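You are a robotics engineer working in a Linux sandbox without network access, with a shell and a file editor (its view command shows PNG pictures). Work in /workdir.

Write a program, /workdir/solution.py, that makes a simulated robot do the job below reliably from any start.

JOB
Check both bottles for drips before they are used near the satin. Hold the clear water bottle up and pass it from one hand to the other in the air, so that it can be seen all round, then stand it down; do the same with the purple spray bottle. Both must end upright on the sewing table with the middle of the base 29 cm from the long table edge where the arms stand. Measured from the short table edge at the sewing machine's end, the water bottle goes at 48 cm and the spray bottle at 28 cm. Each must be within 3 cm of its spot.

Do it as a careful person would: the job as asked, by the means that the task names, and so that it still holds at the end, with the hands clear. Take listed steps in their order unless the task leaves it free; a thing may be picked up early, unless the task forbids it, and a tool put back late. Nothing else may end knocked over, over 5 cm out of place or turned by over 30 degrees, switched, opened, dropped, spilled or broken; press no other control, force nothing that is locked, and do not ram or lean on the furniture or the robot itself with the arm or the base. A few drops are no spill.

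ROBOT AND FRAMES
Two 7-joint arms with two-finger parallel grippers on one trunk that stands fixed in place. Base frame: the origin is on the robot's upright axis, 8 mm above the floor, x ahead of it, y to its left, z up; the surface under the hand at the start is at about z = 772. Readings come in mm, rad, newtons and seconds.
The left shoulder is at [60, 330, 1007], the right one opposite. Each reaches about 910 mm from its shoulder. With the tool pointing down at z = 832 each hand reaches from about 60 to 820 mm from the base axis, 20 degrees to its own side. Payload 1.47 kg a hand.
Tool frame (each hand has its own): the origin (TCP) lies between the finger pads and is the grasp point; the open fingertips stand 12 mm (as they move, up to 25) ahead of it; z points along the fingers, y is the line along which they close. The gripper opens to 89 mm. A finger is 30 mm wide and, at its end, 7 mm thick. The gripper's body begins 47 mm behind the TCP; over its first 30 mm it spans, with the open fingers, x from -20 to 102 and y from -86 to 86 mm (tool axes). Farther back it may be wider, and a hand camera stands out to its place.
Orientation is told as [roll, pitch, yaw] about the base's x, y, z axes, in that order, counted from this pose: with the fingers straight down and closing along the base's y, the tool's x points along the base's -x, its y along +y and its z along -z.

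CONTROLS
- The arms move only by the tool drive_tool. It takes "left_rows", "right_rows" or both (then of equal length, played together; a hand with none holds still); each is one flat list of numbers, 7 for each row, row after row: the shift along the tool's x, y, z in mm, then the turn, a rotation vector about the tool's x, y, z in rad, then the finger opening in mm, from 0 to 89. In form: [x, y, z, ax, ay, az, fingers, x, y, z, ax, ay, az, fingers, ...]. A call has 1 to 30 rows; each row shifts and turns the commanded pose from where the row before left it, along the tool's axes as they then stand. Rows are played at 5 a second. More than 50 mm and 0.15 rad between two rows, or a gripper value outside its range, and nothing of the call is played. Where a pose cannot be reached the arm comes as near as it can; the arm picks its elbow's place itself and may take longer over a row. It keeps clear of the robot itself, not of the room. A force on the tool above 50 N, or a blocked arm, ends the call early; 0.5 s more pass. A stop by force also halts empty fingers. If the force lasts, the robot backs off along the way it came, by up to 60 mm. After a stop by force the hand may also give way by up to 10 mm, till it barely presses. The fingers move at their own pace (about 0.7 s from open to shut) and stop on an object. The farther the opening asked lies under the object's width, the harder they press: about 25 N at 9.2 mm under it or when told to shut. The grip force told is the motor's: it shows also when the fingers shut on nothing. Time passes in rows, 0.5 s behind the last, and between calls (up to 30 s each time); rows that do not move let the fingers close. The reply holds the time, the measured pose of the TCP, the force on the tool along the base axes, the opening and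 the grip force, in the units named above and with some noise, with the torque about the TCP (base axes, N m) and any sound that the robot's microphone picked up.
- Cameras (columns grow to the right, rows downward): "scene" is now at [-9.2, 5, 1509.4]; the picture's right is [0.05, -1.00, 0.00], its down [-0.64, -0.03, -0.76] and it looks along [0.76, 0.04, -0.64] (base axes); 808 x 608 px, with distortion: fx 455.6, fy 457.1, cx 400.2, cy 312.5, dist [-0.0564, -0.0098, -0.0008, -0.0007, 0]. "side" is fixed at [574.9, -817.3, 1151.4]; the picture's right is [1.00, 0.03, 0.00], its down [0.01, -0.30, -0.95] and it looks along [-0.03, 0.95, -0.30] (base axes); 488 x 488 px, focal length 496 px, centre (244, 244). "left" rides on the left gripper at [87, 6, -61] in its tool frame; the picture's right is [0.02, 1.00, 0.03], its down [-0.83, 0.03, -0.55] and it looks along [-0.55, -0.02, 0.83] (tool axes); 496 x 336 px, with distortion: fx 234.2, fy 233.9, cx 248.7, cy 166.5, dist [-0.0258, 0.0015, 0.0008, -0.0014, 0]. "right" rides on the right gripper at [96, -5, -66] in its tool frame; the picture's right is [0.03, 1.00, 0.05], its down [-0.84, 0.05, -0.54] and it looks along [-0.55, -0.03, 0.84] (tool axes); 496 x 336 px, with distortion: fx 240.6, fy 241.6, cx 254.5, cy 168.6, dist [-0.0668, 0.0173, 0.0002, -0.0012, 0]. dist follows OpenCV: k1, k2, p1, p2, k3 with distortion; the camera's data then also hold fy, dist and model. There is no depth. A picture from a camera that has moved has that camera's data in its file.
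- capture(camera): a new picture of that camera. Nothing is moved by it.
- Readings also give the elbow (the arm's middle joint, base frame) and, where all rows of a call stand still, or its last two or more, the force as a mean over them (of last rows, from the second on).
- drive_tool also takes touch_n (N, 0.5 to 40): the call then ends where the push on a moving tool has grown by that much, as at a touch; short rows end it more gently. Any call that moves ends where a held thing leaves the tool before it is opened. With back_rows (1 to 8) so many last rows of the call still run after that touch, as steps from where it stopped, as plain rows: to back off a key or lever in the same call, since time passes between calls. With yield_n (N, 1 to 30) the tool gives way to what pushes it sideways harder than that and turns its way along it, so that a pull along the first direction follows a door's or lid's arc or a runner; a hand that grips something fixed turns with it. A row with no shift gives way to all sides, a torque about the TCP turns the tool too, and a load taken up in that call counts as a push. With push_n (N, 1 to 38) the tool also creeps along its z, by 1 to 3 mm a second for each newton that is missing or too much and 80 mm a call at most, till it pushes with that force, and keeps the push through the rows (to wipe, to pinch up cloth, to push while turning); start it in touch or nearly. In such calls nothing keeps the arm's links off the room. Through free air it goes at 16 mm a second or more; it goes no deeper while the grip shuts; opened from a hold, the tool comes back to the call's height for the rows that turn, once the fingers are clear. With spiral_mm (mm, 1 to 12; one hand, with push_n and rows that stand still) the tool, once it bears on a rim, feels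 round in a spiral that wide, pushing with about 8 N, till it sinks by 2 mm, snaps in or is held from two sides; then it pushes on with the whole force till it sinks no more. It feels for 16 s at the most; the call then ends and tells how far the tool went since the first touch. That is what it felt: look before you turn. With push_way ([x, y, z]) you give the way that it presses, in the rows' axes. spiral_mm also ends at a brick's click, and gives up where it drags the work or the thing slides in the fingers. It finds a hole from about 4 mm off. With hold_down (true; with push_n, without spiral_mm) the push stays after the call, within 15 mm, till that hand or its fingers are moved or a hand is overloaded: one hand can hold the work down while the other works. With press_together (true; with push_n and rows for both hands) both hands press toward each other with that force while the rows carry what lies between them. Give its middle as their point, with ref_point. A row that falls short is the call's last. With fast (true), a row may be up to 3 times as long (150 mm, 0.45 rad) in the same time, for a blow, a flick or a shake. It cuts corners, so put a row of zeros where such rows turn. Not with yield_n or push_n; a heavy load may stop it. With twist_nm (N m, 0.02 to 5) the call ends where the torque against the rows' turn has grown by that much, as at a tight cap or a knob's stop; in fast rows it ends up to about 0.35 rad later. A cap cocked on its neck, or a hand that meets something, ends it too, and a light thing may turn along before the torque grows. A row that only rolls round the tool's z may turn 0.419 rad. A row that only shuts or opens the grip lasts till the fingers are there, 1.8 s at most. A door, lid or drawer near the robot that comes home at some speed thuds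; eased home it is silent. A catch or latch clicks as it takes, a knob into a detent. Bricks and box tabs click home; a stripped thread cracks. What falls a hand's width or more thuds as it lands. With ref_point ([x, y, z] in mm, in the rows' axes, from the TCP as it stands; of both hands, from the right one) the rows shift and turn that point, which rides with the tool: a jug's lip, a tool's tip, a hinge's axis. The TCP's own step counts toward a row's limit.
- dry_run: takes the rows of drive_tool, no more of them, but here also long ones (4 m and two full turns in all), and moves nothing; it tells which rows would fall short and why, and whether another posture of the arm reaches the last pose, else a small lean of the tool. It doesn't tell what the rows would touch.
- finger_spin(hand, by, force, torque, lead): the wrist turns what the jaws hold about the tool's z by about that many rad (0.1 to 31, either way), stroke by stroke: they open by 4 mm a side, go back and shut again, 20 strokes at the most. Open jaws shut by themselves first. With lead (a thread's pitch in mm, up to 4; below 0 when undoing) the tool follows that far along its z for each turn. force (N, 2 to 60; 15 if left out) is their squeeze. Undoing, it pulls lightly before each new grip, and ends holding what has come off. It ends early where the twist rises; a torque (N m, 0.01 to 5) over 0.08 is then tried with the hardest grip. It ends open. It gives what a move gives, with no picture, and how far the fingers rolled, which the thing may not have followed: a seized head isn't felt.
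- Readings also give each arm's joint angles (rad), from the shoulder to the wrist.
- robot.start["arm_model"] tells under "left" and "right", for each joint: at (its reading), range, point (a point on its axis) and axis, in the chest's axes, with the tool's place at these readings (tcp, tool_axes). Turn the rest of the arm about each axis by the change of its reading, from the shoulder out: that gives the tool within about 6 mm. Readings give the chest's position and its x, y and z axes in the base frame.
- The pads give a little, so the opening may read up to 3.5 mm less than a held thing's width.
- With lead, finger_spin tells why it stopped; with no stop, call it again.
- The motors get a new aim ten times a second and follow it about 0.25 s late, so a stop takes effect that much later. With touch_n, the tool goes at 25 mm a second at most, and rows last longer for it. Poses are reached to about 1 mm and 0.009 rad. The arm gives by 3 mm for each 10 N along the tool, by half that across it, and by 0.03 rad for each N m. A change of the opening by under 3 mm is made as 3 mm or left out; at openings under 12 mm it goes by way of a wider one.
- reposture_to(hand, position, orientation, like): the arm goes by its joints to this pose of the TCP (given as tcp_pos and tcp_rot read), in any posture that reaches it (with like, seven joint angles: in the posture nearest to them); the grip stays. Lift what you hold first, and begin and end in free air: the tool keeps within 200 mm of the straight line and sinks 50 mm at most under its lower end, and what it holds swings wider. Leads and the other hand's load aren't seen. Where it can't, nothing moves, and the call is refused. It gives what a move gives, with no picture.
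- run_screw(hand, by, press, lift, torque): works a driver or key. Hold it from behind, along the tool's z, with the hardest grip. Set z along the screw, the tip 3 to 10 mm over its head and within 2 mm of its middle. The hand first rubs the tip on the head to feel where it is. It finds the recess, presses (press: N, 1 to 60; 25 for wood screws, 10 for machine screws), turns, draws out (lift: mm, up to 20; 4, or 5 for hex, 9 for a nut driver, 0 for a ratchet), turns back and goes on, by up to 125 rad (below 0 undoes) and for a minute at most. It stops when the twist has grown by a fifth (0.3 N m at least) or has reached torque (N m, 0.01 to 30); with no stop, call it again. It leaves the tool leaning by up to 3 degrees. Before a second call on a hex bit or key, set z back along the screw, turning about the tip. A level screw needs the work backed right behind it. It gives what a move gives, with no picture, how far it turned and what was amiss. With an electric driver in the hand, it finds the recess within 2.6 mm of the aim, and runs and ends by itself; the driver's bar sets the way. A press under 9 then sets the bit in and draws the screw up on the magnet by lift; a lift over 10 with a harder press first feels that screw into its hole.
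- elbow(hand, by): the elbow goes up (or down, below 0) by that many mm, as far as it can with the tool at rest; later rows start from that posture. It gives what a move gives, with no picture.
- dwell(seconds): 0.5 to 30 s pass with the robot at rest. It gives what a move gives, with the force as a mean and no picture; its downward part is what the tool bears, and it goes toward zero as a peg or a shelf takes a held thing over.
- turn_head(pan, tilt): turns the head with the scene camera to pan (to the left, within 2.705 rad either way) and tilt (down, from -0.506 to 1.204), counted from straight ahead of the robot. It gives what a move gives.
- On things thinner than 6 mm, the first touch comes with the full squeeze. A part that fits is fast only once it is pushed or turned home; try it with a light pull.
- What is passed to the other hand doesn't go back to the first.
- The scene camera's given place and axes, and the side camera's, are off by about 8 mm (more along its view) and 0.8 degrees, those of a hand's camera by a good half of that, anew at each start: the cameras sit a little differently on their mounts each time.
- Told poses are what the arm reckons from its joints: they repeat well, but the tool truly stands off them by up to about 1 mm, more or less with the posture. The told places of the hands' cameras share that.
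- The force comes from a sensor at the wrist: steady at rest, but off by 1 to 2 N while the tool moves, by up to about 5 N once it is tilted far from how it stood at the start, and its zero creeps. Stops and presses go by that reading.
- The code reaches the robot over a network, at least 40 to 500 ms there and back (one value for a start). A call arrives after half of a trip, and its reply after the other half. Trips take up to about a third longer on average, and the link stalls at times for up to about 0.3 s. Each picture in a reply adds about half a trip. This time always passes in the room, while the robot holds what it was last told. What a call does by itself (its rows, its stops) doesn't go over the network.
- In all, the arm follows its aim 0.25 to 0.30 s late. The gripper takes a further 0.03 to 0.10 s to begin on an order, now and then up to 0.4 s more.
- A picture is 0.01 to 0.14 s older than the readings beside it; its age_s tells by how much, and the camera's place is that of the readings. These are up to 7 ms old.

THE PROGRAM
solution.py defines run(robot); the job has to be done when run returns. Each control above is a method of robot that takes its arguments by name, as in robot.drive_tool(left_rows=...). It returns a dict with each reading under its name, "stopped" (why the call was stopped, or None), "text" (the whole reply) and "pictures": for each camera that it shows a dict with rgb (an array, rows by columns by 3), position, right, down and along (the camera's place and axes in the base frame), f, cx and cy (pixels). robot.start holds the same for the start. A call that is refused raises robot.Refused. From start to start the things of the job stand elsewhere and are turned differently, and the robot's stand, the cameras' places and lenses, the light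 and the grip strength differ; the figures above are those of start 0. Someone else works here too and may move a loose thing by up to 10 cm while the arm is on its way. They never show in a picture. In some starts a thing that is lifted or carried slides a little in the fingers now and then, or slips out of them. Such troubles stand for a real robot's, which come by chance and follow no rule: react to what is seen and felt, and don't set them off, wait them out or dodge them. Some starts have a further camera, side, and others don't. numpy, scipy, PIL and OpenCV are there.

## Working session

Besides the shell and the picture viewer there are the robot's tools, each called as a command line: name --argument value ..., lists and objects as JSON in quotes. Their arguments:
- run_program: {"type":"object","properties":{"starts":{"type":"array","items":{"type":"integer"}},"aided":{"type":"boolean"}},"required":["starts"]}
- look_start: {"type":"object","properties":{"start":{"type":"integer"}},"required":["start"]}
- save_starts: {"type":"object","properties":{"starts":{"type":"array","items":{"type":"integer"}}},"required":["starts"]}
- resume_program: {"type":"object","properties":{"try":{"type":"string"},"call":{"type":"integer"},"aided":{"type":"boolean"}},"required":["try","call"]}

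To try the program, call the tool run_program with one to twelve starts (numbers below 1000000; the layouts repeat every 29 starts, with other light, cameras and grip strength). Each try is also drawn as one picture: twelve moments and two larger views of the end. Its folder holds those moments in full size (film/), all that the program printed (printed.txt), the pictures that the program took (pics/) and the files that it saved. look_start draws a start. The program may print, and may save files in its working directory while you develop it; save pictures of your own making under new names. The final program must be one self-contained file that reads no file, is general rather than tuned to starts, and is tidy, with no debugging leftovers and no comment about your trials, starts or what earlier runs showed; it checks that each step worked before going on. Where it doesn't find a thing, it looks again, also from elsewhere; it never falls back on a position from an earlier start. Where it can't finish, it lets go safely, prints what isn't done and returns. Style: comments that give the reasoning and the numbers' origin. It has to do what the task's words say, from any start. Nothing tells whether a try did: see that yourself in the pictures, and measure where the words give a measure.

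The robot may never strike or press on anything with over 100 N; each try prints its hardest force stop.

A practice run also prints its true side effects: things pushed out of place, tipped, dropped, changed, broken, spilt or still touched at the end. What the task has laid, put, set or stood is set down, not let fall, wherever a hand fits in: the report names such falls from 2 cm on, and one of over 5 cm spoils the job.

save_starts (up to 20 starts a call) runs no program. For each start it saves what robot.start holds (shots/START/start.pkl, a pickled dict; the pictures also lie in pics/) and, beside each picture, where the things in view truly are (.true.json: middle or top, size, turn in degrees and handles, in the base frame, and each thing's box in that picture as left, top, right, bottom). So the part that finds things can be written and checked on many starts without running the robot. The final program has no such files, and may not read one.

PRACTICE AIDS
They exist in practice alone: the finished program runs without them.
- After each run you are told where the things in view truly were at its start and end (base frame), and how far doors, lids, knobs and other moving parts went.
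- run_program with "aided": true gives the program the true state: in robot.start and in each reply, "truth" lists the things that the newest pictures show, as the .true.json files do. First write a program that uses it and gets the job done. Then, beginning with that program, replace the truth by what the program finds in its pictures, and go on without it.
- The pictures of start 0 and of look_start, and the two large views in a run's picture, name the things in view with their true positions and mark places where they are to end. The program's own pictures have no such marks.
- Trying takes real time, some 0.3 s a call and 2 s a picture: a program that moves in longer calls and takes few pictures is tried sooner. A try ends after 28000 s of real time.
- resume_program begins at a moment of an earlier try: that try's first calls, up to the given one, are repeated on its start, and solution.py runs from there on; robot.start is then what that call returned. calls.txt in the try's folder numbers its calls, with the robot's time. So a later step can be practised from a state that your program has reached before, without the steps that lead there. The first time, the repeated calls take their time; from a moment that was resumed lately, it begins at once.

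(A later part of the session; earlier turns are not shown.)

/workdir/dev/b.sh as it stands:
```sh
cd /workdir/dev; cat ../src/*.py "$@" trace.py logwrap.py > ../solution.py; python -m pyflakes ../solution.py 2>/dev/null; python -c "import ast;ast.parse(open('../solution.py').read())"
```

```bash
cd /workdir; cut -c1-200 runs/009_start4/out.txt; bash dev/b.sh
```

```text
   posture off 0.16
TABLE 286.2 465.9 772.6 0.026261358139246554
  search spray bottle 3 1.23/0.00 [661.9 237.1 772.6] [124.3   0. ] 1.041 1.0s
  search spray bottle 3 2.26/0.00 [626.2 272.6 809.4] [53.6 96.8] 1.000 0.9s
  search water bottle 3 1.36/0.32 [590.2  -8.  772.6] [0. 0.] 1.000 1.1s
PLAN t=236.9 plan_stand spray bottle None None 1.4s
PLAN t=236.9 plan_nearer spray bottle [('left', 39), 100.0] (array([188.9,  91.3]), 37) 1.2s
  search spray bottle 3 1.11/0.00 [667.1 237.3 772.6] [-55.6   0. ] 1.319 2.2s
  search spray bottle 3 2.45/0.00 [626.5 271.6 810.3] [54.3 97.4] 1.000 1.1s
  search spray bottle 3 1.46/0.00 [669.4 250.3 772.6] [-44.9   0. ] 1.262 1.4s
  search spray bottle 3 2.48/0.00 [627.  271.5 810.7] [54.3 97.7] 1.000 1.0s
  grasp left spray bottle 74.9 76 28.2 [2.7 1.7 2. ]
   [48 drive_tool t=276.9] stopped in row 10 (left hand): the force on the tool changed by as much as was asked; the commanded pose now lies on the row's line, as far along as the tool got
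  lower off 1.5
  search spray bottle 3 1.23/0.00 [481.5 262.9 772.6] [140.4   0. ] 0.948 0.9s
  search spray bottle 3 2.36/0.00 [483.7 378.1 809.4] [ 5.7 96.8] 1.000 1.0s
  search water bottle 3 1.39/0.32 [590.6  -8.  772.6] [0. 0.] 1.000 1.3s
PLAN t=284.4 plan_stand spray bottle [('left', 39), 100.0] (array([290., 280.]), 0) 1.2s
   posture off 0.27
  search spray bottle 3 1.48/0.00 [489.6 271.8 772.6] [-46.   0.] 0.865 1.2s
  search spray bottle 3 2.48/0.00 [482.5 378.1 811.6] [ 7.1 98.3] 1.000 1.3s
  search spray bottle 3 1.45/0.00 [492.6 270.5 772.6] [-40.7   0. ] 0.760 2.1s
  search spray bottle 3 2.49/0.00 [480.6 378.6 812.5] [ 7.9 98.9] 1.000 1.4s
  grasp left spray bottle 75.6 76 27.9 [ 0.2  0.4 -0.5]
  regard left spray bottle [ 0.   4.8 -1.8] [ 3.7  0.  -0. ]
   [74 drive_tool t=326.7] stopped in row 16 (left hand): the force on the tool changed by as much as was asked; the commanded pose now lies on the row's line, as far along as the tool got
  lower off -11.2
  search spray bottle 3 2.40/0.00 [586.7 196.1 772.6] [0.1 0. ] 0.932 0.8s
  search spray bottle 3 1.49/0.00 [584.1 166.7 784.7] [-18.6  81.1] 1.000 1.3s
  search water bottle 3 1.37/0.35 [590.6  -8.2 772.6] [0. 0.] 1.000 1.2s
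PLAN t=334.8 plan_pass spray bottle [('left', 92), ('right', 44)] (array([250., 180.]), 160) 1.2s
  search spray bottle 3 1.83/0.00 [586.4 195.4 772.6] [0.1 0. ] 0.932 0.8s
  search spray bottle 3 2.13/0.00 [586.5 195.9 772.6] [-1.  0.] 0.929 0.9s
  grasp left spray bottle 22.8 23 27.5 [ 0.8 -0.1  0.2]
  grasp right spray bottle 47.9 49 27.6 [ 0.7 -1.9 -1. ]
   [119 drive_tool t=401.8] stopped in row 12 (right hand): the force on the tool changed by as much as was asked; the commanded pose now lies on the row's line, as far along as the tool got
  lower off -0.0
  search spray bottle 3 2.33/0.00 [584.4 194.8 772.6] [12.8  0. ] 0.932 0.9s
  search spray bottle 3 1.52/0.00 [563.4 232.  831.9] [ 35.9 112.9] 0.932 1.2s
  search water bottle 3 1.36/0.42 [590.2  -8.  772.6] [0. 0.] 1.000 1.4s
The water bottle was passed and is on its spot.
The spray bottle was passed and is on its spot.
```

resume_program --try "008_start12" --call 52 --aided true

```text
start 12: the program ran to its end; ended at 365 s after 148 calls; force stops 0; side effects: none; picture: runs/010_start12/film.png
truly, at the start (base frame, mm): water bottle middle [803.0, 83.0, 888.0], turned 93.0 degrees; table behind the tape measure top [561.0, -15.0, 787.0], turned 93.0 degrees; small spray bottle middle [423.0, 135.0, 894.0], turned 93.0 degrees; small spray bottle trigger middle [424.0, 106.0, 959.0], turned to -0.0 degrees (shut 0.0, open 20.0); upper satin facing middle [598.0, 267.0, 788.0], its own corners [[666.0, 189.0, 788.0], [657.0, 351.0, 788.0], [529.0, 345.0, 788.0], [538.0, 183.0, 788.0]], 100% lying open; lower satin facing middle [598.0, 265.0, 787.0], its own corners [[672.0, 184.0, 787.0], [662.0, 354.0, 787.0], [524.0, 347.0, 787.0], [532.0, 177.0, 787.0]], 100% lying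 open; lid middle [803.0, 83.0, 985.0], turned 93.0 degrees
truly, at the end (base frame, mm): water bottle middle [553.0, -114.0, 888.0], turned 120.0 degrees; table behind the tape measure top [561.0, -15.0, 787.0], turned 93.0 degrees; small spray bottle middle [543.0, 79.0, 894.0], turned 75.0 degrees; lid middle [553.0, -114.0, 985.0], turned 120.0 degrees; small spray bottle trigger middle [535.0, 51.0, 959.0], turned to -0.0 degrees (shut 0.0, open 20.0); upper satin facing middle [598.0, 267.0, 788.0], its own corners [[666.0, 189.0, 788.0], [657.0, 351.0, 788.0], [529.0, 345.0, 788.0], [538.0, 183.0, 788.0]], 100% lying open; lower satin facing middle [598.0, 265.0, 787.0], its own corners [[672.0, 184.0, 787.0], [662.0, 354.0, 787.0], [524.0, 347.0, 787.0], [532.0, 177.0, 787.0]], 100% lying open
truly, parts that move: small spray bottle trigger turns from 0 (shut) to 20 (open) degrees: -0 at the start, -0 to -0 on the way, -0 at the end; handwheel turns from 0 (shut) to 360 (open) degrees: 0 at the start, 0 to 0 on the way, 0 at the end; presser foot slides from 0 (shut) to 8 (open) mm: 0 at the start, 0 to 0 on the way, 0 at the end; presser foot lever turns from 0 (shut) to 50 (open) degrees: 0 at the start, 0 to 0 on the way, 0 at the end
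```

run_program --starts '[23,25,26,27,28,129,231,332,433,534,635,736]'

```text
start 23: the program ran to its end; ended at 245 s after 121 calls; force stops 0; side effects: none; picture: runs/011_start23/film.png
truly, at the start (base frame, mm): water bottle middle [818.0, 66.0, 876.0], turned 88.0 degrees; table behind the tape measure top [568.0, -12.0, 775.0], turned 88.0 degrees; small spray bottle middle [515.0, 229.0, 893.0], turned 88.0 degrees; small spray bottle trigger middle [514.0, 197.0, 964.0], turned to -0.0 degrees (shut 0.0, open 20.0); upper satin facing middle [628.0, 267.0, 776.0], its own corners [[690.0, 184.0, 776.0], [694.0, 346.0, 776.0], [567.0, 350.0, 776.0], [562.0, 188.0, 776.0]], 100% lying open; lower satin facing middle [628.0, 265.0, 775.0], its own corners [[695.0, 178.0, 775.0], [700.0, 348.0, 775.0], [561.0, 352.0, 775.0], [556.0, 183.0, 775.0]], 100% lying open
truly, at the end (base frame, mm): water bottle middle [552.0, -109.0, 876.0], turned 173.0 degrees; table behind the tape measure top [568.0, -12.0, 775.0], turned 88.0 degrees; small spray bottle middle [564.0, 91.0, 893.0], turned 180.0 degrees; lid middle [552.0, -109.0, 973.0], turned 173.0 degrees; small spray bottle trigger middle [596.0, 90.0, 964.0], turned to -0.0 degrees (shut 0.0, open 20.0)
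truly, parts that move: small spray bottle trigger turns from 0 (shut) to 20 (open) degrees: -0 at the start, -0 to -0 on the way, -0 at the end; presser foot slides from 0 (shut) to 8 (open) mm: 0 at the start, 0 to 0 on the way, 0 at the end

start 25: the program ran to its end; ended at 219 s after 140 calls; force stops 0; side effects: none; picture: runs/011_start25/film.png
truly, at the start (base frame, mm): water bottle middle [842.0, 96.0, 880.0], turned 90.0 degrees; table behind the tape measure top [594.0, 11.0, 779.0], turned 90.0 degrees; small spray bottle middle [513.0, 109.0, 888.0], turned 90.0 degrees; small spray bottle trigger middle [513.0, 79.0, 954.0], turned to -0.0 degrees (shut 0.0, open 20.0); upper satin facing middle [648.0, 291.0, 779.0], its own corners [[711.0, 210.0, 779.0], [712.0, 372.0, 779.0], [584.0, 373.0, 779.0], [583.0, 211.0, 779.0]], 100% lying open; lower satin facing middle [648.0, 289.0, 779.0], its own corners [[717.0, 204.0, 779.0], [718.0, 374.0, 779.0], [579.0, 375.0, 779.0], [577.0, 205.0, 779.0]], 100% lying open
truly, at the end (base frame, mm): water bottle middle [580.0, -83.0, 880.0], turned 74.0 degrees; table behind the tape measure top [594.0, 11.0, 779.0], turned 90.0 degrees; small spray bottle middle [598.0, 105.0, 888.0], turned 150.0 degrees; lid middle [580.0, -83.0, 977.0], turned 74.0 degrees; small spray bottle trigger middle [624.0, 90.0, 954.0], turned to -0.0 degrees (shut 0.0, open 20.0)
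truly, parts that move: small spray bottle trigger turns from 0 (shut) to 20 (open) degrees: -0 at the start, -0 to -0 on the way, -0 at the end; presser foot lever turns from 0 (shut) to 50 (open) degrees: 0 at the start, 0 to 0 on the way, 0 at the end

start 26: the program ran to its end; ended at 315 s after 167 calls; force stops 0; side effects: none; picture: runs/011_start26/film.png
truly, at the start (base frame, mm): water bottle middle [790.0, 134.0, 884.0], turned 94.0 degrees; table behind the tape measure top [549.0, 31.0, 783.0], turned 94.0 degrees; small spray bottle middle [480.0, 226.0, 892.0], turned 94.0 degrees; small spray bottle trigger middle [482.0, 196.0, 959.0], turned to -0.0 degrees (shut 0.0, open 20.0); upper satin facing middle [580.0, 314.0, 784.0], its own corners [[650.0, 238.0, 784.0], [638.0, 399.0, 784.0], [510.0, 390.0, 784.0], [522.0, 229.0, 784.0]], 100% lying open; lower satin facing middle [581.0, 312.0, 783.0], its own corners [[656.0, 232.0, 783.0], [643.0, 402.0, 783.0], [505.0, 392.0, 783.0], [517.0, 223.0, 783.0]], 100% lying open; lid middle [790.0, 134.0, 981.0], turned 94.0 degrees
truly, at the end (base frame, mm): water bottle middle [543.0, -69.0, 884.0], turned 104.0 degrees; table behind the tape measure top [549.0, 31.0, 783.0], turned 94.0 degrees; small spray bottle middle [536.0, 132.0, 892.0], turned 180.0 degrees; lid middle [543.0, -69.0, 981.0], turned 104.0 degrees; small spray bottle trigger middle [566.0, 132.0, 959.0], turned to -0.0 degrees (shut 0.0, open 20.0); upper satin facing middle [580.0, 314.0, 784.0], its own corners [[650.0, 238.0, 784.0], [638.0, 399.0, 784.0], [510.0, 390.0, 784.0], [522.0, 229.0, 784.0]], 100% lying open; lower satin facing middle [581.0, 312.0, 783.0], its own corners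 [[656.0, 232.0, 783.0], [643.0, 402.0, 783.0], [505.0, 392.0, 783.0], [517.0, 223.0, 783.0]], 100% lying open
truly, parts that move: small spray bottle trigger turns from 0 (shut) to 20 (open) degrees: -0 at the start, -0 to -0 on the way, -0 at the end; presser foot lever turns from 0 (shut) to 50 (open) degrees: 0 at the start, 0 to 0 on the way, 0 at the end

start 27: the program ran to its end; ended at 199 s after 122 calls; force stops 0; side effects: none; picture: runs/011_start27/film.png
truly, at the start (base frame, mm): water bottle middle [773.0, -4.0, 882.0], turned 90.0 degrees; table behind the tape measure top [526.0, -90.0, 780.0], turned 90.0 degrees; small spray bottle middle [481.0, 45.0, 895.0], turned 90.0 degrees; small spray bottle trigger middle [481.0, 13.0, 964.0], turned to -0.0 degrees (shut 0.0, open 20.0); upper satin facing middle [578.0, 190.0, 781.0], its own corners [[642.0, 109.0, 781.0], [641.0, 271.0, 781.0], [514.0, 271.0, 781.0], [514.0, 110.0, 781.0]], 100% lying open; lower satin facing middle [578.0, 188.0, 781.0], its own corners [[647.0, 103.0, 781.0], [647.0, 273.0, 781.0], [508.0, 274.0, 781.0], [508.0, 104.0, 781.0]], 100% lying open
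truly, at the end (base frame, mm): water bottle middle [515.0, -190.0, 882.0], turned 79.0 degrees; table behind the tape measure top [526.0, -90.0, 780.0], turned 90.0 degrees; small spray bottle middle [513.0, 8.0, 895.0], turned 75.0 degrees; lid middle [515.0, -190.0, 979.0], turned 79.0 degrees; small spray bottle trigger middle [505.0, -22.0, 964.0], turned to -0.0 degrees (shut 0.0, open 20.0)
truly, parts that move: small spray bottle trigger turns from 0 (shut) to 20 (open) degrees: -0 at the start, -0 to -0 on the way, -0 at the end; handwheel turns from 0 (shut) to 360 (open) degrees: 0 at the start, 0 to 0 on the way, 0 at the end; presser foot lever turns from 0 (shut) to 50 (open) degrees: 0 at the start, 0 to 0 on the way, 0 at the end

start 28: the program ran to its end; ended at 167 s after 108 calls; force stops 0; side effects: none; picture: runs/011_start28/film.png
truly, at the start (base frame, mm): water bottle middle [741.0, 122.0, 883.0], turned 90.0 degrees; table behind the tape measure top [494.0, 35.0, 782.0], turned 90.0 degrees; small spray bottle middle [285.0, 152.0, 893.0], turned 90.0 degrees; small spray bottle trigger middle [285.0, 122.0, 961.0], turned to -0.0 degrees (shut 0.0, open 20.0); upper satin facing middle [545.0, 315.0, 783.0], its own corners [[609.0, 235.0, 783.0], [608.0, 397.0, 783.0], [480.0, 396.0, 783.0], [481.0, 234.0, 783.0]], 100% lying open; lower satin facing middle [545.0, 314.0, 782.0], its own corners [[615.0, 229.0, 782.0], [614.0, 399.0, 782.0], [474.0, 398.0, 782.0], [475.0, 229.0, 782.0]], 100% lying open; lid middle [741.0, 122.0, 980.0], turned 90.0 degrees
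truly, at the end (base frame, mm): water bottle middle [481.0, -64.0, 883.0], turned 79.0 degrees; table behind the tape measure top [494.0, 35.0, 782.0], turned 90.0 degrees; small spray bottle middle [476.0, 129.0, 893.0], turned 60.0 degrees; lid middle [481.0, -64.0, 980.0], turned 79.0 degrees; small spray bottle trigger middle [461.0, 102.0, 961.0], turned to -0.0 degrees (shut 0.0, open 20.0); upper satin facing middle [545.0, 315.0, 783.0], its own corners [[609.0, 235.0, 783.0], [608.0, 397.0, 783.0], [480.0, 396.0, 783.0], [481.0, 234.0, 783.0]], 100% lying open; lower satin facing middle [545.0, 314.0, 782.0], its own corners [[615.0, 229.0, 782.0], [614.0, 399.0, 782.0], [474.0, 398.0, 782.0], [475.0, 229.0, 782.0]], 100% lying open
truly, parts that move: small spray bottle trigger turns from 0 (shut) to 20 (open) degrees: -0 at the start, -0 to -0 on the way, -0 at the end; presser foot lever turns from 0 (shut) to 50 (open) degrees: 0 at the start, 0 to 0 on the way, 0 at the end

start 129: the program ran to its end; ended at 214 s after 118 calls; force stops 0; side effects: none; picture: runs/011_start129/film.png
truly, at the start (base frame, mm): water bottle middle [770.0, 113.0, 877.0], turned 95.0 degrees; table behind the tape measure top [531.0, 5.0, 776.0], turned 95.0 degrees; small spray bottle middle [305.0, 132.0, 893.0], turned 95.0 degrees; small spray bottle trigger middle [308.0, 100.0, 963.0], turned to -0.0 degrees (shut 0.0, open 20.0); upper satin facing middle [558.0, 289.0, 777.0], its own corners [[629.0, 214.0, 777.0], [614.0, 375.0, 777.0], [487.0, 364.0, 777.0], [501.0, 203.0, 777.0]], 100% lying open; lower satin facing middle [558.0, 287.0, 776.0], its own corners [[635.0, 208.0, 776.0], [619.0, 378.0, 776.0], [481.0,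 366.0, 776.0], [496.0, 197.0, 776.0]], 100% lying open; lid middle [770.0, 113.0, 974.0], turned 95.0 degrees; tape measure middle [729.0, -23.0, 781.0], its own corners [[946.0, -256.0, 779.0], [793.0, 70.0, 776.0], [791.0, 70.0, 795.0], [936.0, -272.0, 777.0]], 79% lying open; dark trimming middle [725.0, 109.0, 776.0], its own corners [[733.0, 98.0, 776.0], [725.0, 125.0, 776.0], [715.0, 113.0, 776.0], [715.0, 101.0, 776.0]], 100% lying open; glitter trimming middle [770.0, 170.0, 777.0], its own corners [[784.0, 143.0, 776.0], [800.0, 185.0, 776.0], [744.0, 188.0, 776.0], [745.0, 159.0, 776.0]], 100% lying open; white paper slip middle [804.0, 271.0, 776.0], its own corners [[888.0, 233.0, 776.0], [865.0, 343.0, 776.0], [716.0, 320.0, 776.0], [748.0, 188.0, 778.0]], 100% lying open
truly, at the end (base frame, mm): water bottle middle [527.0, -95.0, 877.0], turned 105.0 degrees; table behind the tape measure top [531.0, 5.0, 776.0], turned 95.0 degrees; small spray bottle middle [509.0, 97.0, 893.0], turned 90.0 degrees; lid middle [527.0, -95.0, 974.0], turned 105.0 degrees; small spray bottle trigger middle [509.0, 65.0, 963.0], turned to -0.0 degrees (shut 0.0, open 20.0); upper satin facing middle [558.0, 289.0, 777.0], its own corners [[629.0, 214.0, 777.0], [614.0, 375.0, 777.0], [487.0, 364.0, 777.0], [501.0, 203.0, 777.0]], 100% lying open; lower satin facing middle [558.0, 287.0, 776.0], its own corners [[635.0, 208.0, 776.0], [619.0, 378.0, 776.0], [481.0, 366.0, 776.0], [496.0, 197.0, 776.0]], 100% lying open
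truly, parts that move: small spray bottle trigger turns from 0 (shut) to 20 (open) degrees: -0 at the start, -0 to -0 on the way, -0 at the end; presser foot lever turns from 0 (shut) to 50 (open) degrees: 0 at the start, 0 to 0 on the way, 0 at the end

start 231: the program ran to its end; ended at 217 s after 112 calls; force stops 0; side effects: none; picture: runs/011_start231/film.png
truly, at the start (base frame, mm): water bottle middle [741.0, 122.0, 883.0], turned 90.0 degrees; table behind the tape measure top [494.0, 35.0, 782.0], turned 90.0 degrees; small spray bottle middle [285.0, 152.0, 893.0], turned 90.0 degrees; small spray bottle trigger middle [285.0, 122.0, 961.0], turned to -0.0 degrees (shut 0.0, open 20.0); upper satin facing middle [545.0, 315.0, 783.0], its own corners [[609.0, 235.0, 783.0], [608.0, 397.0, 783.0], [480.0, 396.0, 783.0], [481.0, 234.0, 783.0]], 100% lying open; lower satin facing middle [545.0, 314.0, 782.0], its own corners [[615.0, 229.0, 782.0], [614.0, 399.0, 782.0], [474.0, 398.0, 782.0], [475.0, 229.0, 782.0]], 100% lying open; tape measure middle [689.0, -10.0, 787.0], its own corners [[886.0, -260.0, 785.0], [761.0, 77.0, 782.0], [759.0, 78.0, 801.0], [875.0, -275.0, 783.0]], 79% lying open; lid middle [741.0, 122.0, 980.0], turned 90.0 degrees; dark trimming middle [696.0, 122.0, 783.0], its own corners [[703.0, 111.0, 783.0], [698.0, 138.0, 783.0], [686.0, 127.0, 782.0], [686.0, 115.0, 783.0]], 100% lying open; glitter edged snippet middle [729.0, -290.0, 782.0], its own corners [[733.0, -320.0, 782.0], [756.0, -280.0, 782.0], [703.0, -282.0, 782.0], [714.0, -313.0, 782.0]], 100% lying open; glitter sleeve piece middle [681.0, -371.0, 784.0], its own corners [[819.0, -633.0, 785.0], [801.0, -411.0, 783.0], [541.0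, -195.0, 783.0], [529.0, -349.0, 785.0]], 100% lying open; glitter trimming middle [747.0, 179.0, 783.0], its own corners [[758.0, 151.0, 782.0], [777.0, 191.0, 782.0], [721.0, 200.0, 783.0], [720.0, 170.0, 782.0]], 100% lying open; white paper slip middle [788.0, 277.0, 782.0], its own corners [[869.0, 232.0, 782.0], [855.0, 344.0, 782.0], [705.0, 333.0, 782.0], [726.0, 199.0, 785.0]], 100% lying open
truly, at the end (base frame, mm): water bottle middle [484.0, -63.0, 883.0], turned 80.0 degrees; table behind the tape measure top [494.0, 35.0, 782.0], turned 90.0 degrees; small spray bottle middle [477.0, 128.0, 893.0], turned 60.0 degrees; lid middle [484.0, -63.0, 980.0], turned 80.0 degrees; small spray bottle trigger middle [462.0, 101.0, 961.0], turned to -0.0 degrees (shut 0.0, open 20.0); upper satin facing middle [545.0, 315.0, 783.0], its own corners [[609.0, 235.0, 783.0], [608.0, 397.0, 783.0], [480.0, 396.0, 783.0], [481.0, 234.0, 783.0]], 100% lying open; lower satin facing middle [545.0, 314.0, 782.0], its own corners [[615.0, 229.0, 782.0], [614.0, 399.0, 782.0], [474.0, 398.0, 782.0], [475.0, 229.0, 782.0]], 100% lying open
truly, parts that move: small spray bottle trigger turns from 0 (shut) to 20 (open) degrees: -0 at the start, -0 to -0 on the way, -0 at the end; presser foot lever turns from 0 (shut) to 50 (open) degrees: 0 at the start, 0 to 0 on the way, 0 at the end

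start 332: the program ran to its end; ended at 153 s after 104 calls; force stops 0; side effects: none; picture: runs/011_start332/film.png
truly, at the start (base frame, mm): water bottle middle [770.0, 113.0, 877.0], turned 95.0 degrees; table behind the tape measure top [531.0, 5.0, 776.0], turned 95.0 degrees; small spray bottle middle [305.0, 132.0, 893.0], turned 95.0 degrees; small spray bottle trigger middle [308.0, 100.0, 963.0], turned to -0.0 degrees (shut 0.0, open 20.0); upper satin facing middle [558.0, 289.0, 777.0], its own corners [[629.0, 214.0, 777.0], [614.0, 375.0, 777.0], [487.0, 364.0, 777.0], [501.0, 203.0, 777.0]], 100% lying open; lower satin facing middle [558.0, 287.0, 776.0], its own corners [[635.0, 208.0, 776.0], [619.0, 378.0, 776.0], [481.0, 366.0, 776.0], [496.0, 197.0, 776.0]], 100% lying open; lid middle [770.0, 113.0, 974.0], turned 95.0 degrees
truly, at the end (base frame, mm): water bottle middle [526.0, -94.0, 877.0], turned 105.0 degrees; table behind the tape measure top [531.0, 5.0, 776.0], turned 95.0 degrees; small spray bottle middle [505.0, 98.0, 893.0], turned 59.0 degrees; lid middle [526.0, -94.0, 974.0], turned 105.0 degrees; small spray bottle trigger middle [488.0, 70.0, 963.0], turned to -0.0 degrees (shut 0.0, open 20.0); upper satin facing middle [558.0, 289.0, 777.0], its own corners [[629.0, 214.0, 777.0], [614.0, 375.0, 777.0], [487.0, 364.0, 777.0], [501.0, 203.0, 777.0]], 100% lying open; lower satin facing middle [558.0, 287.0, 776.0], its own corners [[635.0, 208.0, 776.0], [619.0, 378.0, 776.0], [481.0, 366.0, 776.0], [496.0, 197.0, 776.0]], 100% lying open
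truly, parts that move: small spray bottle trigger turns from 0 (shut) to 20 (open) degrees: -0 at the start, -0 to -0 on the way, -0 at the end; presser foot lever turns from 0 (shut) to 50 (open) degrees: 0 at the start, 0 to 0 on the way, 0 at the end

start 433: the program ran to its end; ended at 208 s after 124 calls; force stops 0; side effects: none; picture: runs/011_start433/film.png
truly, at the start (base frame, mm): water bottle middle [773.0, -4.0, 882.0], turned 90.0 degrees; table behind the tape measure top [526.0, -90.0, 780.0], turned 90.0 degrees; small spray bottle middle [481.0, 45.0, 895.0], turned 90.0 degrees; small spray bottle trigger middle [481.0, 13.0, 964.0], turned to -0.0 degrees (shut 0.0, open 20.0); upper satin facing middle [578.0, 190.0, 781.0], its own corners [[642.0, 109.0, 781.0], [641.0, 271.0, 781.0], [514.0, 271.0, 781.0], [514.0, 110.0, 781.0]], 100% lying open; lower satin facing middle [578.0, 188.0, 781.0], its own corners [[647.0, 103.0, 781.0], [647.0, 273.0, 781.0], [508.0, 274.0, 781.0], [508.0, 104.0, 781.0]], 100% lying open; lid middle [773.0, -4.0, 979.0], turned 90.0 degrees
truly, at the end (base frame, mm): water bottle middle [511.0, -189.0, 882.0], turned 79.0 degrees; table behind the tape measure top [526.0, -90.0, 780.0], turned 90.0 degrees; small spray bottle middle [512.0, 9.0, 895.0], turned 75.0 degrees; lid middle [511.0, -189.0, 979.0], turned 79.0 degrees; small spray bottle trigger middle [504.0, -21.0, 964.0], turned to -0.0 degrees (shut 0.0, open 20.0)
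truly, parts that move: small spray bottle trigger turns from 0 (shut) to 20 (open) degrees: -0 at the start, -0 to -0 on the way, -0 at the end; handwheel turns from 0 (shut) to 360 (open) degrees: 0 at the start, 0 to 0 on the way, 0 at the end

start 534: the program ran to its end; ended at 203 s after 133 calls; force stops 0; side effects: none; picture: runs/011_start534/film.png
truly, at the start (base frame, mm): water bottle middle [803.0, 83.0, 888.0], turned 93.0 degrees; table behind the tape measure top [561.0, -15.0, 787.0], turned 93.0 degrees; small spray bottle middle [423.0, 135.0, 894.0], turned 93.0 degrees; small spray bottle trigger middle [424.0, 106.0, 959.0], turned to -0.0 degrees (shut 0.0, open 20.0); upper satin facing middle [598.0, 267.0, 788.0], its own corners [[666.0, 189.0, 788.0], [657.0, 351.0, 788.0], [529.0, 345.0, 788.0], [538.0, 183.0, 788.0]], 100% lying open; lower satin facing middle [598.0, 265.0, 787.0], its own corners [[672.0, 184.0, 787.0], [662.0, 354.0, 787.0], [524.0, 347.0, 787.0], [532.0, 177.0, 787.0]], 100% lying open; tape measure middle [757.0, -51.0, 792.0], its own corners [[965.0, -291.0, 790.0], [825.0, 39.0, 787.0], [823.0, 40.0, 806.0], [955.0, -307.0, 788.0]], 79% lying open; lid middle [803.0, 83.0, 985.0], turned 93.0 degrees
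truly, at the end (base frame, mm): water bottle middle [553.0, -114.0, 888.0], turned 59.0 degrees; table behind the tape measure top [561.0, -15.0, 787.0], turned 93.0 degrees; small spray bottle middle [541.0, 77.0, 894.0], turned 74.0 degrees; lid middle [553.0, -114.0, 985.0], turned 59.0 degrees; small spray bottle trigger middle [534.0, 49.0, 959.0], turned to -0.0 degrees (shut 0.0, open 20.0); upper satin facing middle [598.0, 267.0, 788.0], its own corners [[666.0, 189.0, 788.0], [657.0, 351.0, 788.0], [529.0, 345.0, 788.0], [538.0, 183.0, 788.0]], 100% lying open; lower satin facing middle [598.0, 265.0, 787.0], its own corners [[672.0, 184.0, 787.0], [662.0, 354.0, 787.0], [524.0, 347.0, 787.0], [532.0, 177.0, 787.0]], 100% lying open
truly, parts that move: small spray bottle trigger turns from 0 (shut) to 20 (open) degrees: -0 at the start, -0 to -0 on the way, -0 at the end; handwheel turns from 0 (shut) to 360 (open) degrees: 0 at the start, 0 to 0 on the way, 0 at the end; presser foot lever turns from 0 (shut) to 50 (open) degrees: 0 at the start, 0 to 0 on the way, 0 at the end

start 635: the program ran to its end; ended at 213 s after 117 calls; force stops 0; side effects: none; picture: runs/011_start635/film.png
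truly, at the start (base frame, mm): water bottle middle [790.0, 134.0, 884.0], turned 94.0 degrees; table behind the tape measure top [549.0, 31.0, 783.0], turned 94.0 degrees; small spray bottle middle [480.0, 226.0, 892.0], turned 94.0 degrees; small spray bottle trigger middle [482.0, 196.0, 959.0], turned to -0.0 degrees (shut 0.0, open 20.0); upper satin facing middle [580.0, 314.0, 784.0], its own corners [[650.0, 238.0, 784.0], [638.0, 399.0, 784.0], [510.0, 390.0, 784.0], [522.0, 229.0, 784.0]], 100% lying open; lower satin facing middle [581.0, 312.0, 783.0], its own corners [[656.0, 232.0, 783.0], [643.0, 402.0, 783.0], [505.0, 392.0, 783.0], [517.0, 223.0, 783.0]], 100% lying open; lid middle [790.0, 134.0, 981.0], turned 94.0 degrees
truly, at the end (base frame, mm): water bottle middle [543.0, -69.0, 884.0], turned 105.0 degrees; table behind the tape measure top [549.0, 31.0, 783.0], turned 94.0 degrees; small spray bottle middle [534.0, 133.0, 892.0], turned -165.0 degrees; lid middle [543.0, -69.0, 981.0], turned 105.0 degrees; small spray bottle trigger middle [563.0, 141.0, 959.0], turned to -0.0 degrees (shut 0.0, open 20.0); upper satin facing middle [580.0, 314.0, 784.0], its own corners [[650.0, 238.0, 784.0], [638.0, 399.0, 784.0], [510.0, 390.0, 784.0], [522.0, 229.0, 784.0]], 100% lying open; lower satin facing middle [581.0, 312.0, 783.0], its own corners [[656.0, 232.0, 783.0], [643.0, 402.0, 783.0], [505.0, 392.0, 783.0], [517.0, 223.0, 783.0]], 100% lying open
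truly, parts that move: small spray bottle trigger turns from 0 (shut) to 20 (open) degrees: -0 at the start, -0 to -0 on the way, -0 at the end; presser foot lever turns from 0 (shut) to 50 (open) degrees: 0 at the start, 0 to 0 on the way, 0 at the end

start 736: the program ran to its end; ended at 417 s after 235 calls; force stops 0; side effects: linen spray tipped; linen spray was dropped, not set down; small spray bottle was let fall 9 cm into its place; picture: runs/011_start736/film.png
truly, at the start (base frame, mm): water bottle middle [776.0, 19.0, 876.0], turned 85.0 degrees; table behind the tape measure top [522.0, -47.0, 775.0], turned 85.0 degrees; small spray bottle middle [413.0, 64.0, 890.0], turned 85.0 degrees; small spray bottle trigger middle [410.0, 33.0, 959.0], turned to -0.0 degrees (shut 0.0, open 20.0); lower satin facing middle [596.0, 227.0, 775.0], its own corners [[658.0, 136.0, 775.0], [672.0, 306.0, 775.0], [533.0, 317.0, 775.0], [520.0, 148.0, 775.0]], 100% lying open; upper satin facing middle [596.0, 229.0, 776.0], its own corners [[653.0, 143.0, 776.0], [666.0, 304.0, 776.0], [539.0, 314.0, 776.0], [526.0, 153.0, 776.0]], 100% lying open; lid middle [776.0, 19.0, 973.0], turned 85.0 degrees
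truly, at the end (base frame, mm): water bottle middle [501.0, -142.0, 876.0], turned 66.0 degrees; table behind the tape measure top [522.0, -47.0, 775.0], turned 85.0 degrees; small spray bottle middle [535.0, 158.0, 798.0], turned 10.0 degrees; lid middle [501.0, -142.0, 973.0], turned 66.0 degrees; small spray bottle trigger middle [493.0, 221.0, 791.0], turned to -0.0 degrees (shut 0.0, open 20.0)
truly, parts that move: small spray bottle trigger turns from 0 (shut) to 20 (open) degrees: -0 at the start, -0 to -0 on the way, -0 at the end; presser foot slides from 0 (shut) to 8 (open) mm: 0 at the start, 0 to 0 on the way, 0 at the end; presser foot lever turns from 0 (shut) to 50 (open) degrees: 0 at the start, 0 to 0 on the way, 0 at the end
```

```bash
cd /workdir; cut -c1-220 runs/011_start736/out.txt; for s in 23 25 26 27 28 129 231 332 433 534 635; do echo "== $s"; grep -v -e search -e "force on the tool changed" -e "was passed" -e TABLE runs/011_start$s/out.txt | cut -c1-200; done
```

```text
TABLE 249.4 357.9 776.1 -0.07855572902450032
  search spray bottle 3 2.33/0.00 [413.9  71.2 776.1] [-94.3   0. ] 0.970 0.8s
  search spray bottle 3 1.64/0.00 [440.2   2.  812.4] [ 7.9 96.6] 1.000 1.5s
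  search water bottle 3 1.18/0.32 [775.3  18.2 776.1] [0. 0.] 1.000 1.6s
PLAN t=32.8 plan_pass water bottle [('left', 40), ('right', 62)] (array([250., 480.]), 160) 3.7s
  search water bottle 3 1.02/0.28 [775.9  19.4 776.1] [0. 0.] 1.000 1.4s
  search water bottle 3 0.96/0.26 [775.3  18.6 776.1] [0. 0.] 1.000 1.7s
  grasp left water bottle 53.5 59 25.2 [-2.3  1.7  0.9]
  grasp right water bottle 53.5 59 20.8 [ 0.9  0.7 -0.1]
   [59 drive_tool t=90.5] stopped in row 10 (right hand): the force on the tool changed by as much as was asked; the commanded pose now lies on the row's line, as far along as the tool got
  lower off 1.8
  search spray bottle 3 2.33/0.00 [413.6  71.2 776.1] [-94.3   0. ] 0.970 1.2s
  search spray bottle 3 1.64/0.00 [440.    5.  815.6] [ 8.6 99.1] 0.970 1.6s
  search water bottle 3 1.08/0.28 [ 501.8 -142.9  776.1] [0. 0.] 1.000 1.8s
PLAN t=100.0 plan_pass spray bottle [('right', 72), ('left', 57)] (array([250., 280.]), 160) 3.8s
  search spray bottle 3 1.63/0.00 [413.4  70.  776.1] [-93.2   0. ] 0.981 1.0s
  search spray bottle 3 1.64/0.00 [412.7  70.2 776.1] [-92.2   0. ] 0.996 1.0s
  grasp right spray bottle 24.7 24 28.1 [0.9 0.1 3.1]
   [80 drive_tool t=126.8] heard: thud | stopped in row 6 (right hand): the held thing left the tool; the commanded pose is now the measured one
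With the spray bottle: the right hand stopped in row 6 (right hand): the held thing left the tool; the commanded pose is now the measured one.
   [84 drive_tool t=134.5] right hand out of reach, approached as far as the arm can: row 5 (row 5: the arm is stretched; short by 20.0 mm and 0.0 rad)
  search spray bottle 3 1.28/0.00 [327.7  77.2 776.1] [-142.4    0. ] 0.936 1.4s
  search spray bottle 3 2.52/0.00 [423.   78.5 811.6] [-85.7  96.6] 0.970 1.1s
  search water bottle 3 1.03/0.28 [ 501.1 -142.9  776.1] [0. 0.] 1.000 1.5s
PLAN t=140.3 plan_stand spray bottle [('right', 38), 100.0] (array([290., 280.]), 0) 3.7s
  search spray bottle 3 0.99/0.00 [361.5  70.4 776.1] [17.1  0. ] 1.270 2.5s
  search spray bottle 3 1.97/0.00 [426.2  79.2 813.9] [-85.  98.] 0.970 1.5s
  search spray bottle 3 1.31/0.00 [355.9  76.3 776.1] [166.1   0. ] 1.086 1.8s
  search spray bottle 3 2.25/0.00 [425.3  77.8 813. ] [-85.7  97.4] 0.970 1.4s
  grasp right spray bottle 79.9 74 28.2 [-1.9  1.5  0. ]
   [105 drive_tool t=175.4] stopped in row 5 (right hand): the held thing left the tool; the commanded pose is now the measured one
With the spray bottle: the right hand stopped in row 5 (right hand): the held thing left the tool; the commanded pose is now the measured one.
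  search spray bottle 3 1.29/0.00 [332.8  50.5 776.1] [-32.1   0. ] 0.902 1.6s
  search spray bottle 3 2.53/0.00 [431.4  45.2 811.2] [-94.3  96.3] 0.970 1.2s
  search water bottle 3 1.08/0.28 [ 501.8 -143.6  776.1] [0. 0.] 1.000 1.5s
PLAN t=190.3 plan_stand spray bottle [('right', 28), 300.0] (array([290., 280.]), 0) 1.6s
  search spray bottle 3 1.54/0.00 [325.4  50.1 776.1] [-28.9   0. ] 0.887 1.2s
  search spray bottle 3 2.57/0.00 [431.   48.5 811.6] [-93.6  96.6] 0.970 1.5s
  search spray bottle 3 1.56/0.00 [323.2  50.  776.1] [-32.1   0. ] 0.820 1.2s
  search spray bottle 3 2.53/0.00 [430.5  45.4 810.3] [-95.   95.7] 0.970 1.6s
  grasp right spray bottle 73.9 74 28.0 [0.  0.  0.2]
   [130 drive_tool t=221.3] stopped in row 6 (right hand): the held thing left the tool; the commanded pose is now the measured one
With the spray bottle: the right hand stopped in row 6 (right hand): the held thing left the tool; the commanded pose is now the measured one.
  search spray bottle 3 1.28/0.00 [335.5  48.5 776.1] [-33.2   0. ] 0.902 1.2s
  search spray bottle 3 2.53/0.00 [434.6  42.8 811.6] [-95.   96.6] 0.970 1.1s
  search water bottle 3 1.07/0.27 [ 501.8 -143.6  776.1] [0. 0.] 1.000 1.5s
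PLAN t=239.5 plan_stand spray bottle [('right', 27), 100.0] (array([290., 280.]), 0) 1.5s
  search spray bottle 3 1.62/0.00 [326.5  55.8 776.1] [-23.5   0. ] 0.981 1.6s
  search spray bottle 3 2.59/0.00 [433.8  45.2 811.1] [-95.   96.3] 0.970 1.4s
  search spray bottle 3 1.52/0.00 [323.4  57.6 776.1] [-176.7    0. ] 0.782 1.6s
  search spray bottle 3 2.49/0.00 [435.3  45.9 812.5] [-94.3  97.2] 0.970 1.2s
  grasp right spray bottle 77.5 74 27.4 [-0.4 -2.3  0.5]
   [156 drive_tool t=271.7] stopped in row 17 (right hand): the held thing left the tool; the commanded pose is now the measured one
With the spray bottle: the right hand stopped in row 17 (right hand): the held thing left the tool; the commanded pose is now the measured one.
  search spray bottle 3 1.30/0.00 [391.5  95.  776.1] [-39.6   0. ] 0.846 1.5s
  search spray bottle 3 2.53/0.00 [483.5  63.1 811.2] [-111.4   96.3] 0.970 1.1s
  search water bottle 3 1.07/0.28 [ 500.7 -142.5  776.1] [0. 0.] 1.000 1.6s
PLAN t=283.7 plan_stand spray bottle [('right', 38), 100.0] (array([290., 280.]), 0) 1.3s
  search spray bottle 3 1.58/0.00 [386.6 102.2 776.1] [-10.5   0. ] 0.925 1.2s
  search spray bottle 3 2.61/0.00 [483.5  64.6 812.9] [-111.4   97.4] 0.970 1.1s
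  search spray bottle 3 1.37/0.00 [393.  107.9 776.1] [170.2   0. ] 1.056 1.6s
  search spray bottle 3 2.47/0.00 [482.9  65.7 812.9] [-111.4   97.4] 0.970 1.3s
  grasp right spray bottle 74.9 74 28.0 [-0.4 -0.1 -0.1]
   [178 drive_tool t=315.3] stopped in row 20 (right hand): the held thing left the tool; the commanded pose is now the measured one
With the spray bottle: the right hand stopped in row 20 (right hand): the held thing left the tool; the commanded pose is now the measured one.
  search spray bottle 3 1.23/0.00 [464.1 147.5 776.1] [-72.   0.] 0.861 1.5s
  search spray bottle 3 2.45/0.00 [527.4  73.7 811.6] [-142.1   96.6] 0.970 1.3s
  search water bottle 3 1.03/0.28 [ 502.6 -143.6  776.1] [0. 0.] 1.000 1.4s
PLAN t=326.7 plan_stand spray bottle [('right', 38), 100.0] (array([290., 280.]), 0) 0.8s
  search spray bottle 3 1.51/0.00 [464.3 162.4 776.1] [-41.8   0. ] 0.940 1.3s
  search spray bottle 3 2.64/0.00 [527.2  76.3 812.5] [-142.1   97.1] 0.970 1.3s
  search spray bottle 3 1.50/0.00 [461.4 172.6 776.1] [-31.2   0. ] 0.782 1.4s
  search spray bottle 3 2.55/0.00 [529.4  75.8 812.1] [-141.4   96.9] 0.970 1.3s
  grasp right spray bottle 75.6 74 27.5 [-0.2  0.1  0.1]
   [201 drive_tool t=358.4] stopped in row 21 (right hand): the held thing left the tool; the commanded pose is now the measured one
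With the spray bottle: the right hand stopped in row 21 (right hand): the held thing left the tool; the commanded pose is now the measured one.
  search spray bottle 3 1.23/0.00 [538.7 153.7 776.1] [-108.2    0. ] 0.891 1.3s
  search spray bottle 3 2.37/0.00 [563.4  55.8 809.4] [-169.3   95.2] 0.970 1.1s
  search water bottle 3 1.06/0.30 [ 501.4 -142.9  776.1] [0. 0.] 1.000 1.4s
PLAN t=373.9 plan_stand spray bottle [('right', 14), 100.0] (array([290., 280.]), 0) 1.6s
  search spray bottle 3 1.54/0.00 [536.1 162.2 776.1] [79.3  0. ] 0.985 1.2s
  search spray bottle 3 2.67/0.00 [561.3  57.5 813. ] [-170.7   97.4] 0.970 1.4s
  search spray bottle 3 1.34/0.00 [538.1 161.5 776.1] [75.  0.] 0.820 1.6s
  search spray bottle 3 2.38/0.00 [560.7  58.7 813.4] [-170.7   97.7] 0.970 1.0s
  grasp right spray bottle 74.4 74 27.4 [ 0.2 -0.1 -0.1]
   [225 drive_tool t=403.1] stopped in row 5 (right hand): the held thing left the tool; the commanded pose is now the measured one
With the spray bottle: the right hand stopped in row 5 (right hand): the held thing left the tool; the commanded pose is now the measured one.
   [229 drive_tool t=409.9] right hand out of reach, approached as far as the arm can: row 1 (row 1: the arm is stretched; short by 8.0 mm and 0.0 rad)
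  search spray bottle 3 1.23/0.00 [538.  149.9 776.1] [71.7  0. ] 0.884 1.5s
  search spray bottle 3 2.37/0.00 [561.7  51.5 809.8] [-170.    95.4] 0.970 1.2s
  search water bottle 3 1.05/0.31 [ 501.4 -143.6  776.1] [0. 0.] 1.000 1.6s
The water bottle was passed and is on its spot.
Not done: the spray bottle is lying on its side.
== 23
PLAN t=42.5 plan_pass water bottle [('right', 57), ('left', 36)] (array([250., 480.]), 160) 5.8s
  grasp right water bottle 54.4 59 25.1 [ 1.6 -2.3  2.4]
  grasp left water bottle 54.4 59 18.0 [-1.6 -1.   0. ]
  lower off 1.4
   posture off 0.26
   posture off 0.33
PLAN t=137.2 plan_pass spray bottle [('left', 93), ('right', 42)] (array([250., 180.]), 160) 2.7s
   posture off 0.16
  grasp left spray bottle 25.2 25 28.1 [-0.3  0.9  0.1]
  grasp right spray bottle 52.8 53 27.8 [ 1.5 -1.5  1.5]
   posture off 0.28
  lower off 0.2
   posture off 0.33
== 25
PLAN t=34.2 plan_pass water bottle [('left', 59), ('right', 45)] (array([250., 480.]), 160) 4.3s
  grasp left water bottle 54.0 59 24.8 [-0.4  0.3  3.2]
  grasp right water bottle 53.6 59 26.3 [ 1.3 -1.1 -0.5]
  lower off 1.1
PLAN t=98.8 plan_pass spray bottle [('left', 98), ('right', 41)] (array([250., 180.]), 160) 3.4s
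With the spray bottle: the left fingers are 32 mm apart instead of 23.
  lower off 148.3
PLAN t=132.7 plan_pass spray bottle [('left', 98), ('right', 43)] (array([250., 180.]), 160) 3.9s
  grasp left spray bottle 30.2 23 27.3 [-0.9  0.2  3. ]
  regard left spray bottle [-1.8  0.  -3.3] [-0.   3.2  0. ]
  grasp right spray bottle 49.0 48 28.4 [ 0.8 -0.5 -0.4]
  regard right spray bottle [11.6  0.   0.5] [-0.  -6.7  0. ]
  lower off 7.5
== 26
PLAN t=47.8 plan_pass water bottle [('left', 62), ('right', 41)] (array([250., 380.]), 160) 4.5s
  grasp left water bottle 54.1 59 18.6 [ 1.  -0.7  1.2]
  regard left water bottle [-2.   0.   8.1] [ 0.  -2.4  0. ]
  grasp right water bottle 53.8 59 21.4 [-0.3 -0.1  0.4]
  regard right water bottle [0.  0.  3.8] [ 0.   4.3 -0. ]
  lower off -2.0
PLAN t=127.9 plan_pass spray bottle [('left', 80), ('right', 40)] (array([250., 180.]), 160) 2.7s
  grasp left spray bottle 23.0 23 28.4 [-1.  -0.3  2.8]
  grasp right spray bottle 49.3 49 28.2 [-0.6 -0.9  0.6]
   [104 drive_tool t=200.3] heard: thud | stopped in row 6 (right hand): the held thing left the tool; the commanded pose is now the measured one
With the spray bottle: the right hand stopped in row 6 (right hand): the held thing left the tool; the commanded pose is now the measured one.
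  lower off 141.8
PLAN t=218.1 plan_stand spray bottle [('right', 108), 100.0] (array([290., 280.]), 0) 1.1s
With the spray bottle: it is no longer seen where it was.
PLAN t=256.7 plan_stand spray bottle [('right', 108), 100.0] (array([290., 280.]), 0) 1.5s
  grasp right spray bottle 23.7 24 27.4 [0.1 0.1 0.3]
  lower off 25.5
== 27
PLAN t=49.6 plan_pass water bottle [('left', 43), ('right', 63)] (array([250., 480.]), 230) 4.6s
  grasp left water bottle 55.0 59 18.6 [-2.9  1.8  0.9]
  grasp right water bottle 54.2 59 15.7 [4.1 0.7 2. ]
  lower off 0.5
PLAN t=126.8 plan_pass spray bottle [('right', 53), ('left', 61)] (array([250., 180.]), 160) 4.1s
  grasp right spray bottle 24.6 24 19.9 [ 1.8 -0.2  1.2]
  grasp left spray bottle 51.1 51 19.5 [-2.   0.4 -1. ]
  lower off 6.7
== 28
   posture off 0.59
PLAN t=32.5 plan_pass water bottle [('left', 68), ('right', 55)] (array([250., 480.]), 160) 5.6s
  grasp left water bottle 54.3 59 20.4 [-3.7  1.   2.8]
  grasp right water bottle 54.3 59 17.1 [ 0.1 -0.4  0.8]
  lower off 0.6
PLAN t=97.1 plan_pass spray bottle [('right', 61), ('left', 60)] (array([250., 280.]), 160) 4.1s
  grasp right spray bottle 23.7 24 28.4 [-0.3  0.2  0.6]
  grasp left spray bottle 50.1 51 28.5 [-4.6  0.3  0.3]
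  lower off -0.4
== 129
PLAN t=59.1 plan_pass water bottle [('left', 71), ('right', 63)] (array([250., 480.]), 160) 4.9s
  grasp left water bottle 53.2 59 18.3 [0.9 1.1 0.4]
  grasp right water bottle 52.9 59 16.7 [-0.2  0.8  0.4]
  lower off -0.7
PLAN t=138.2 plan_pass spray bottle [('right', 56), ('left', 60)] (array([250., 280.]), 160) 3.3s
  grasp right spray bottle 24.9 25 27.6 [-0.2  0.2 -0.1]
  grasp left spray bottle 52.4 54 27.0 [ 0.3  1.4 -0.7]
  lower off -0.5
== 231
   posture off 0.46
PLAN t=51.3 plan_pass water bottle [('left', 70), ('right', 55)] (array([250., 480.]), 160) 4.6s
  grasp left water bottle 54.8 59 16.9 [0.4 0.5 2.5]
  grasp right water bottle 54.5 59 16.5 [-5.4 -5.3 -0.9]
  lower off -0.4
PLAN t=127.5 plan_pass spray bottle [('right', 61), ('left', 53)] (array([250., 280.]), 160) 3.8s
  grasp right spray bottle 24.0 24 27.9 [-1.1 -1.8 -0.7]
   posture off 0.28
  grasp left spray bottle 50.0 51 28.3 [ 0.1  0.5 -0.3]
  lower off -0.2
== 332
PLAN t=30.5 plan_pass water bottle [('left', 71), ('right', 63)] (array([250., 480.]), 160) 4.3s
  grasp left water bottle 53.6 59 16.1 [ 0.5  0.2 -0.1]
  grasp right water bottle 53.3 59 15.3 [ 3.5  2.5 -0.2]
  lower off -0.5
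PLAN t=93.7 plan_pass spray bottle [('right', 55), ('left', 56)] (array([250., 280.]), 160) 3.8s
  grasp right spray bottle 24.8 25 25.8 [ 0.1  1.8 -0.1]
  grasp left spray bottle 52.5 54 25.7 [ 0.1 -0.3 -0.1]
  lower off 0.9
== 433
PLAN t=50.6 plan_pass water bottle [('left', 43), ('right', 63)] (array([250., 480.]), 230) 4.4s
  grasp left water bottle 54.4 59 19.9 [0.  1.  2.2]
  grasp right water bottle 54.4 59 16.8 [-1.8  0.4 -0.5]
  lower off 1.7
PLAN t=132.2 plan_pass spray bottle [('right', 53), ('left', 61)] (array([250., 180.]), 160) 3.5s
  grasp right spray bottle 24.4 24 28.0 [-0.3  0.4 -0.2]
  grasp left spray bottle 51.2 52 27.9 [0.3 0.1 0.1]
  regard left spray bottle [-2.8 -0.  -7.5] [0.  1.9 0. ]
  lower off 9.2
== 534
PLAN t=28.9 plan_pass water bottle [('left', 53), ('right', 63)] (array([250., 480.]), 160) 5.0s
  grasp left water bottle 54.4 59 16.2 [ 0.  -0.3  1.9]
  grasp right water bottle 54.0 59 15.9 [2.3 0.2 0.4]
  lower off 0.3
PLAN t=100.8 plan_pass spray bottle [('right', 50), ('left', 61)] (array([250., 280.]), 160) 4.6s
  grasp right spray bottle 22.8 23 27.4 [-0.9 -0.2  1.9]
   [82 drive_tool t=125.2] stopped in row 5 (right hand): the held thing left the tool; the commanded pose is now the measured one
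With the spray bottle: the right hand stopped in row 5 (right hand): the held thing left the tool; the commanded pose is now the measured one.
PLAN t=136.3 plan_pass spray bottle [('right', 50), ('left', 61)] (array([250., 280.]), 160) 1.6s
  grasp right spray bottle 22.8 23 27.4 [-0.8  0.   2.6]
  grasp left spray bottle 48.4 49 27.8 [-0.5 -0.4  0.1]
  lower off 1.8
== 635
PLAN t=38.4 plan_pass water bottle [('left', 62), ('right', 40)] (array([250., 380.]), 160) 4.0s
  grasp left water bottle 53.6 59 24.4 [-0.4  1.5  3.7]
  grasp right water bottle 53.6 59 17.9 [-0.8  0.7  0.4]
  lower off 0.0
PLAN t=115.6 plan_pass spray bottle [('left', 80), ('right', 40)] (array([250., 180.]), 160) 2.4s
  grasp left spray bottle 23.1 23 27.9 [ 0.1 -0.3  0.5]
  grasp right spray bottle 49.1 49 28.2 [-0.4  0.3 -0.1]
  lower off -0.6
```

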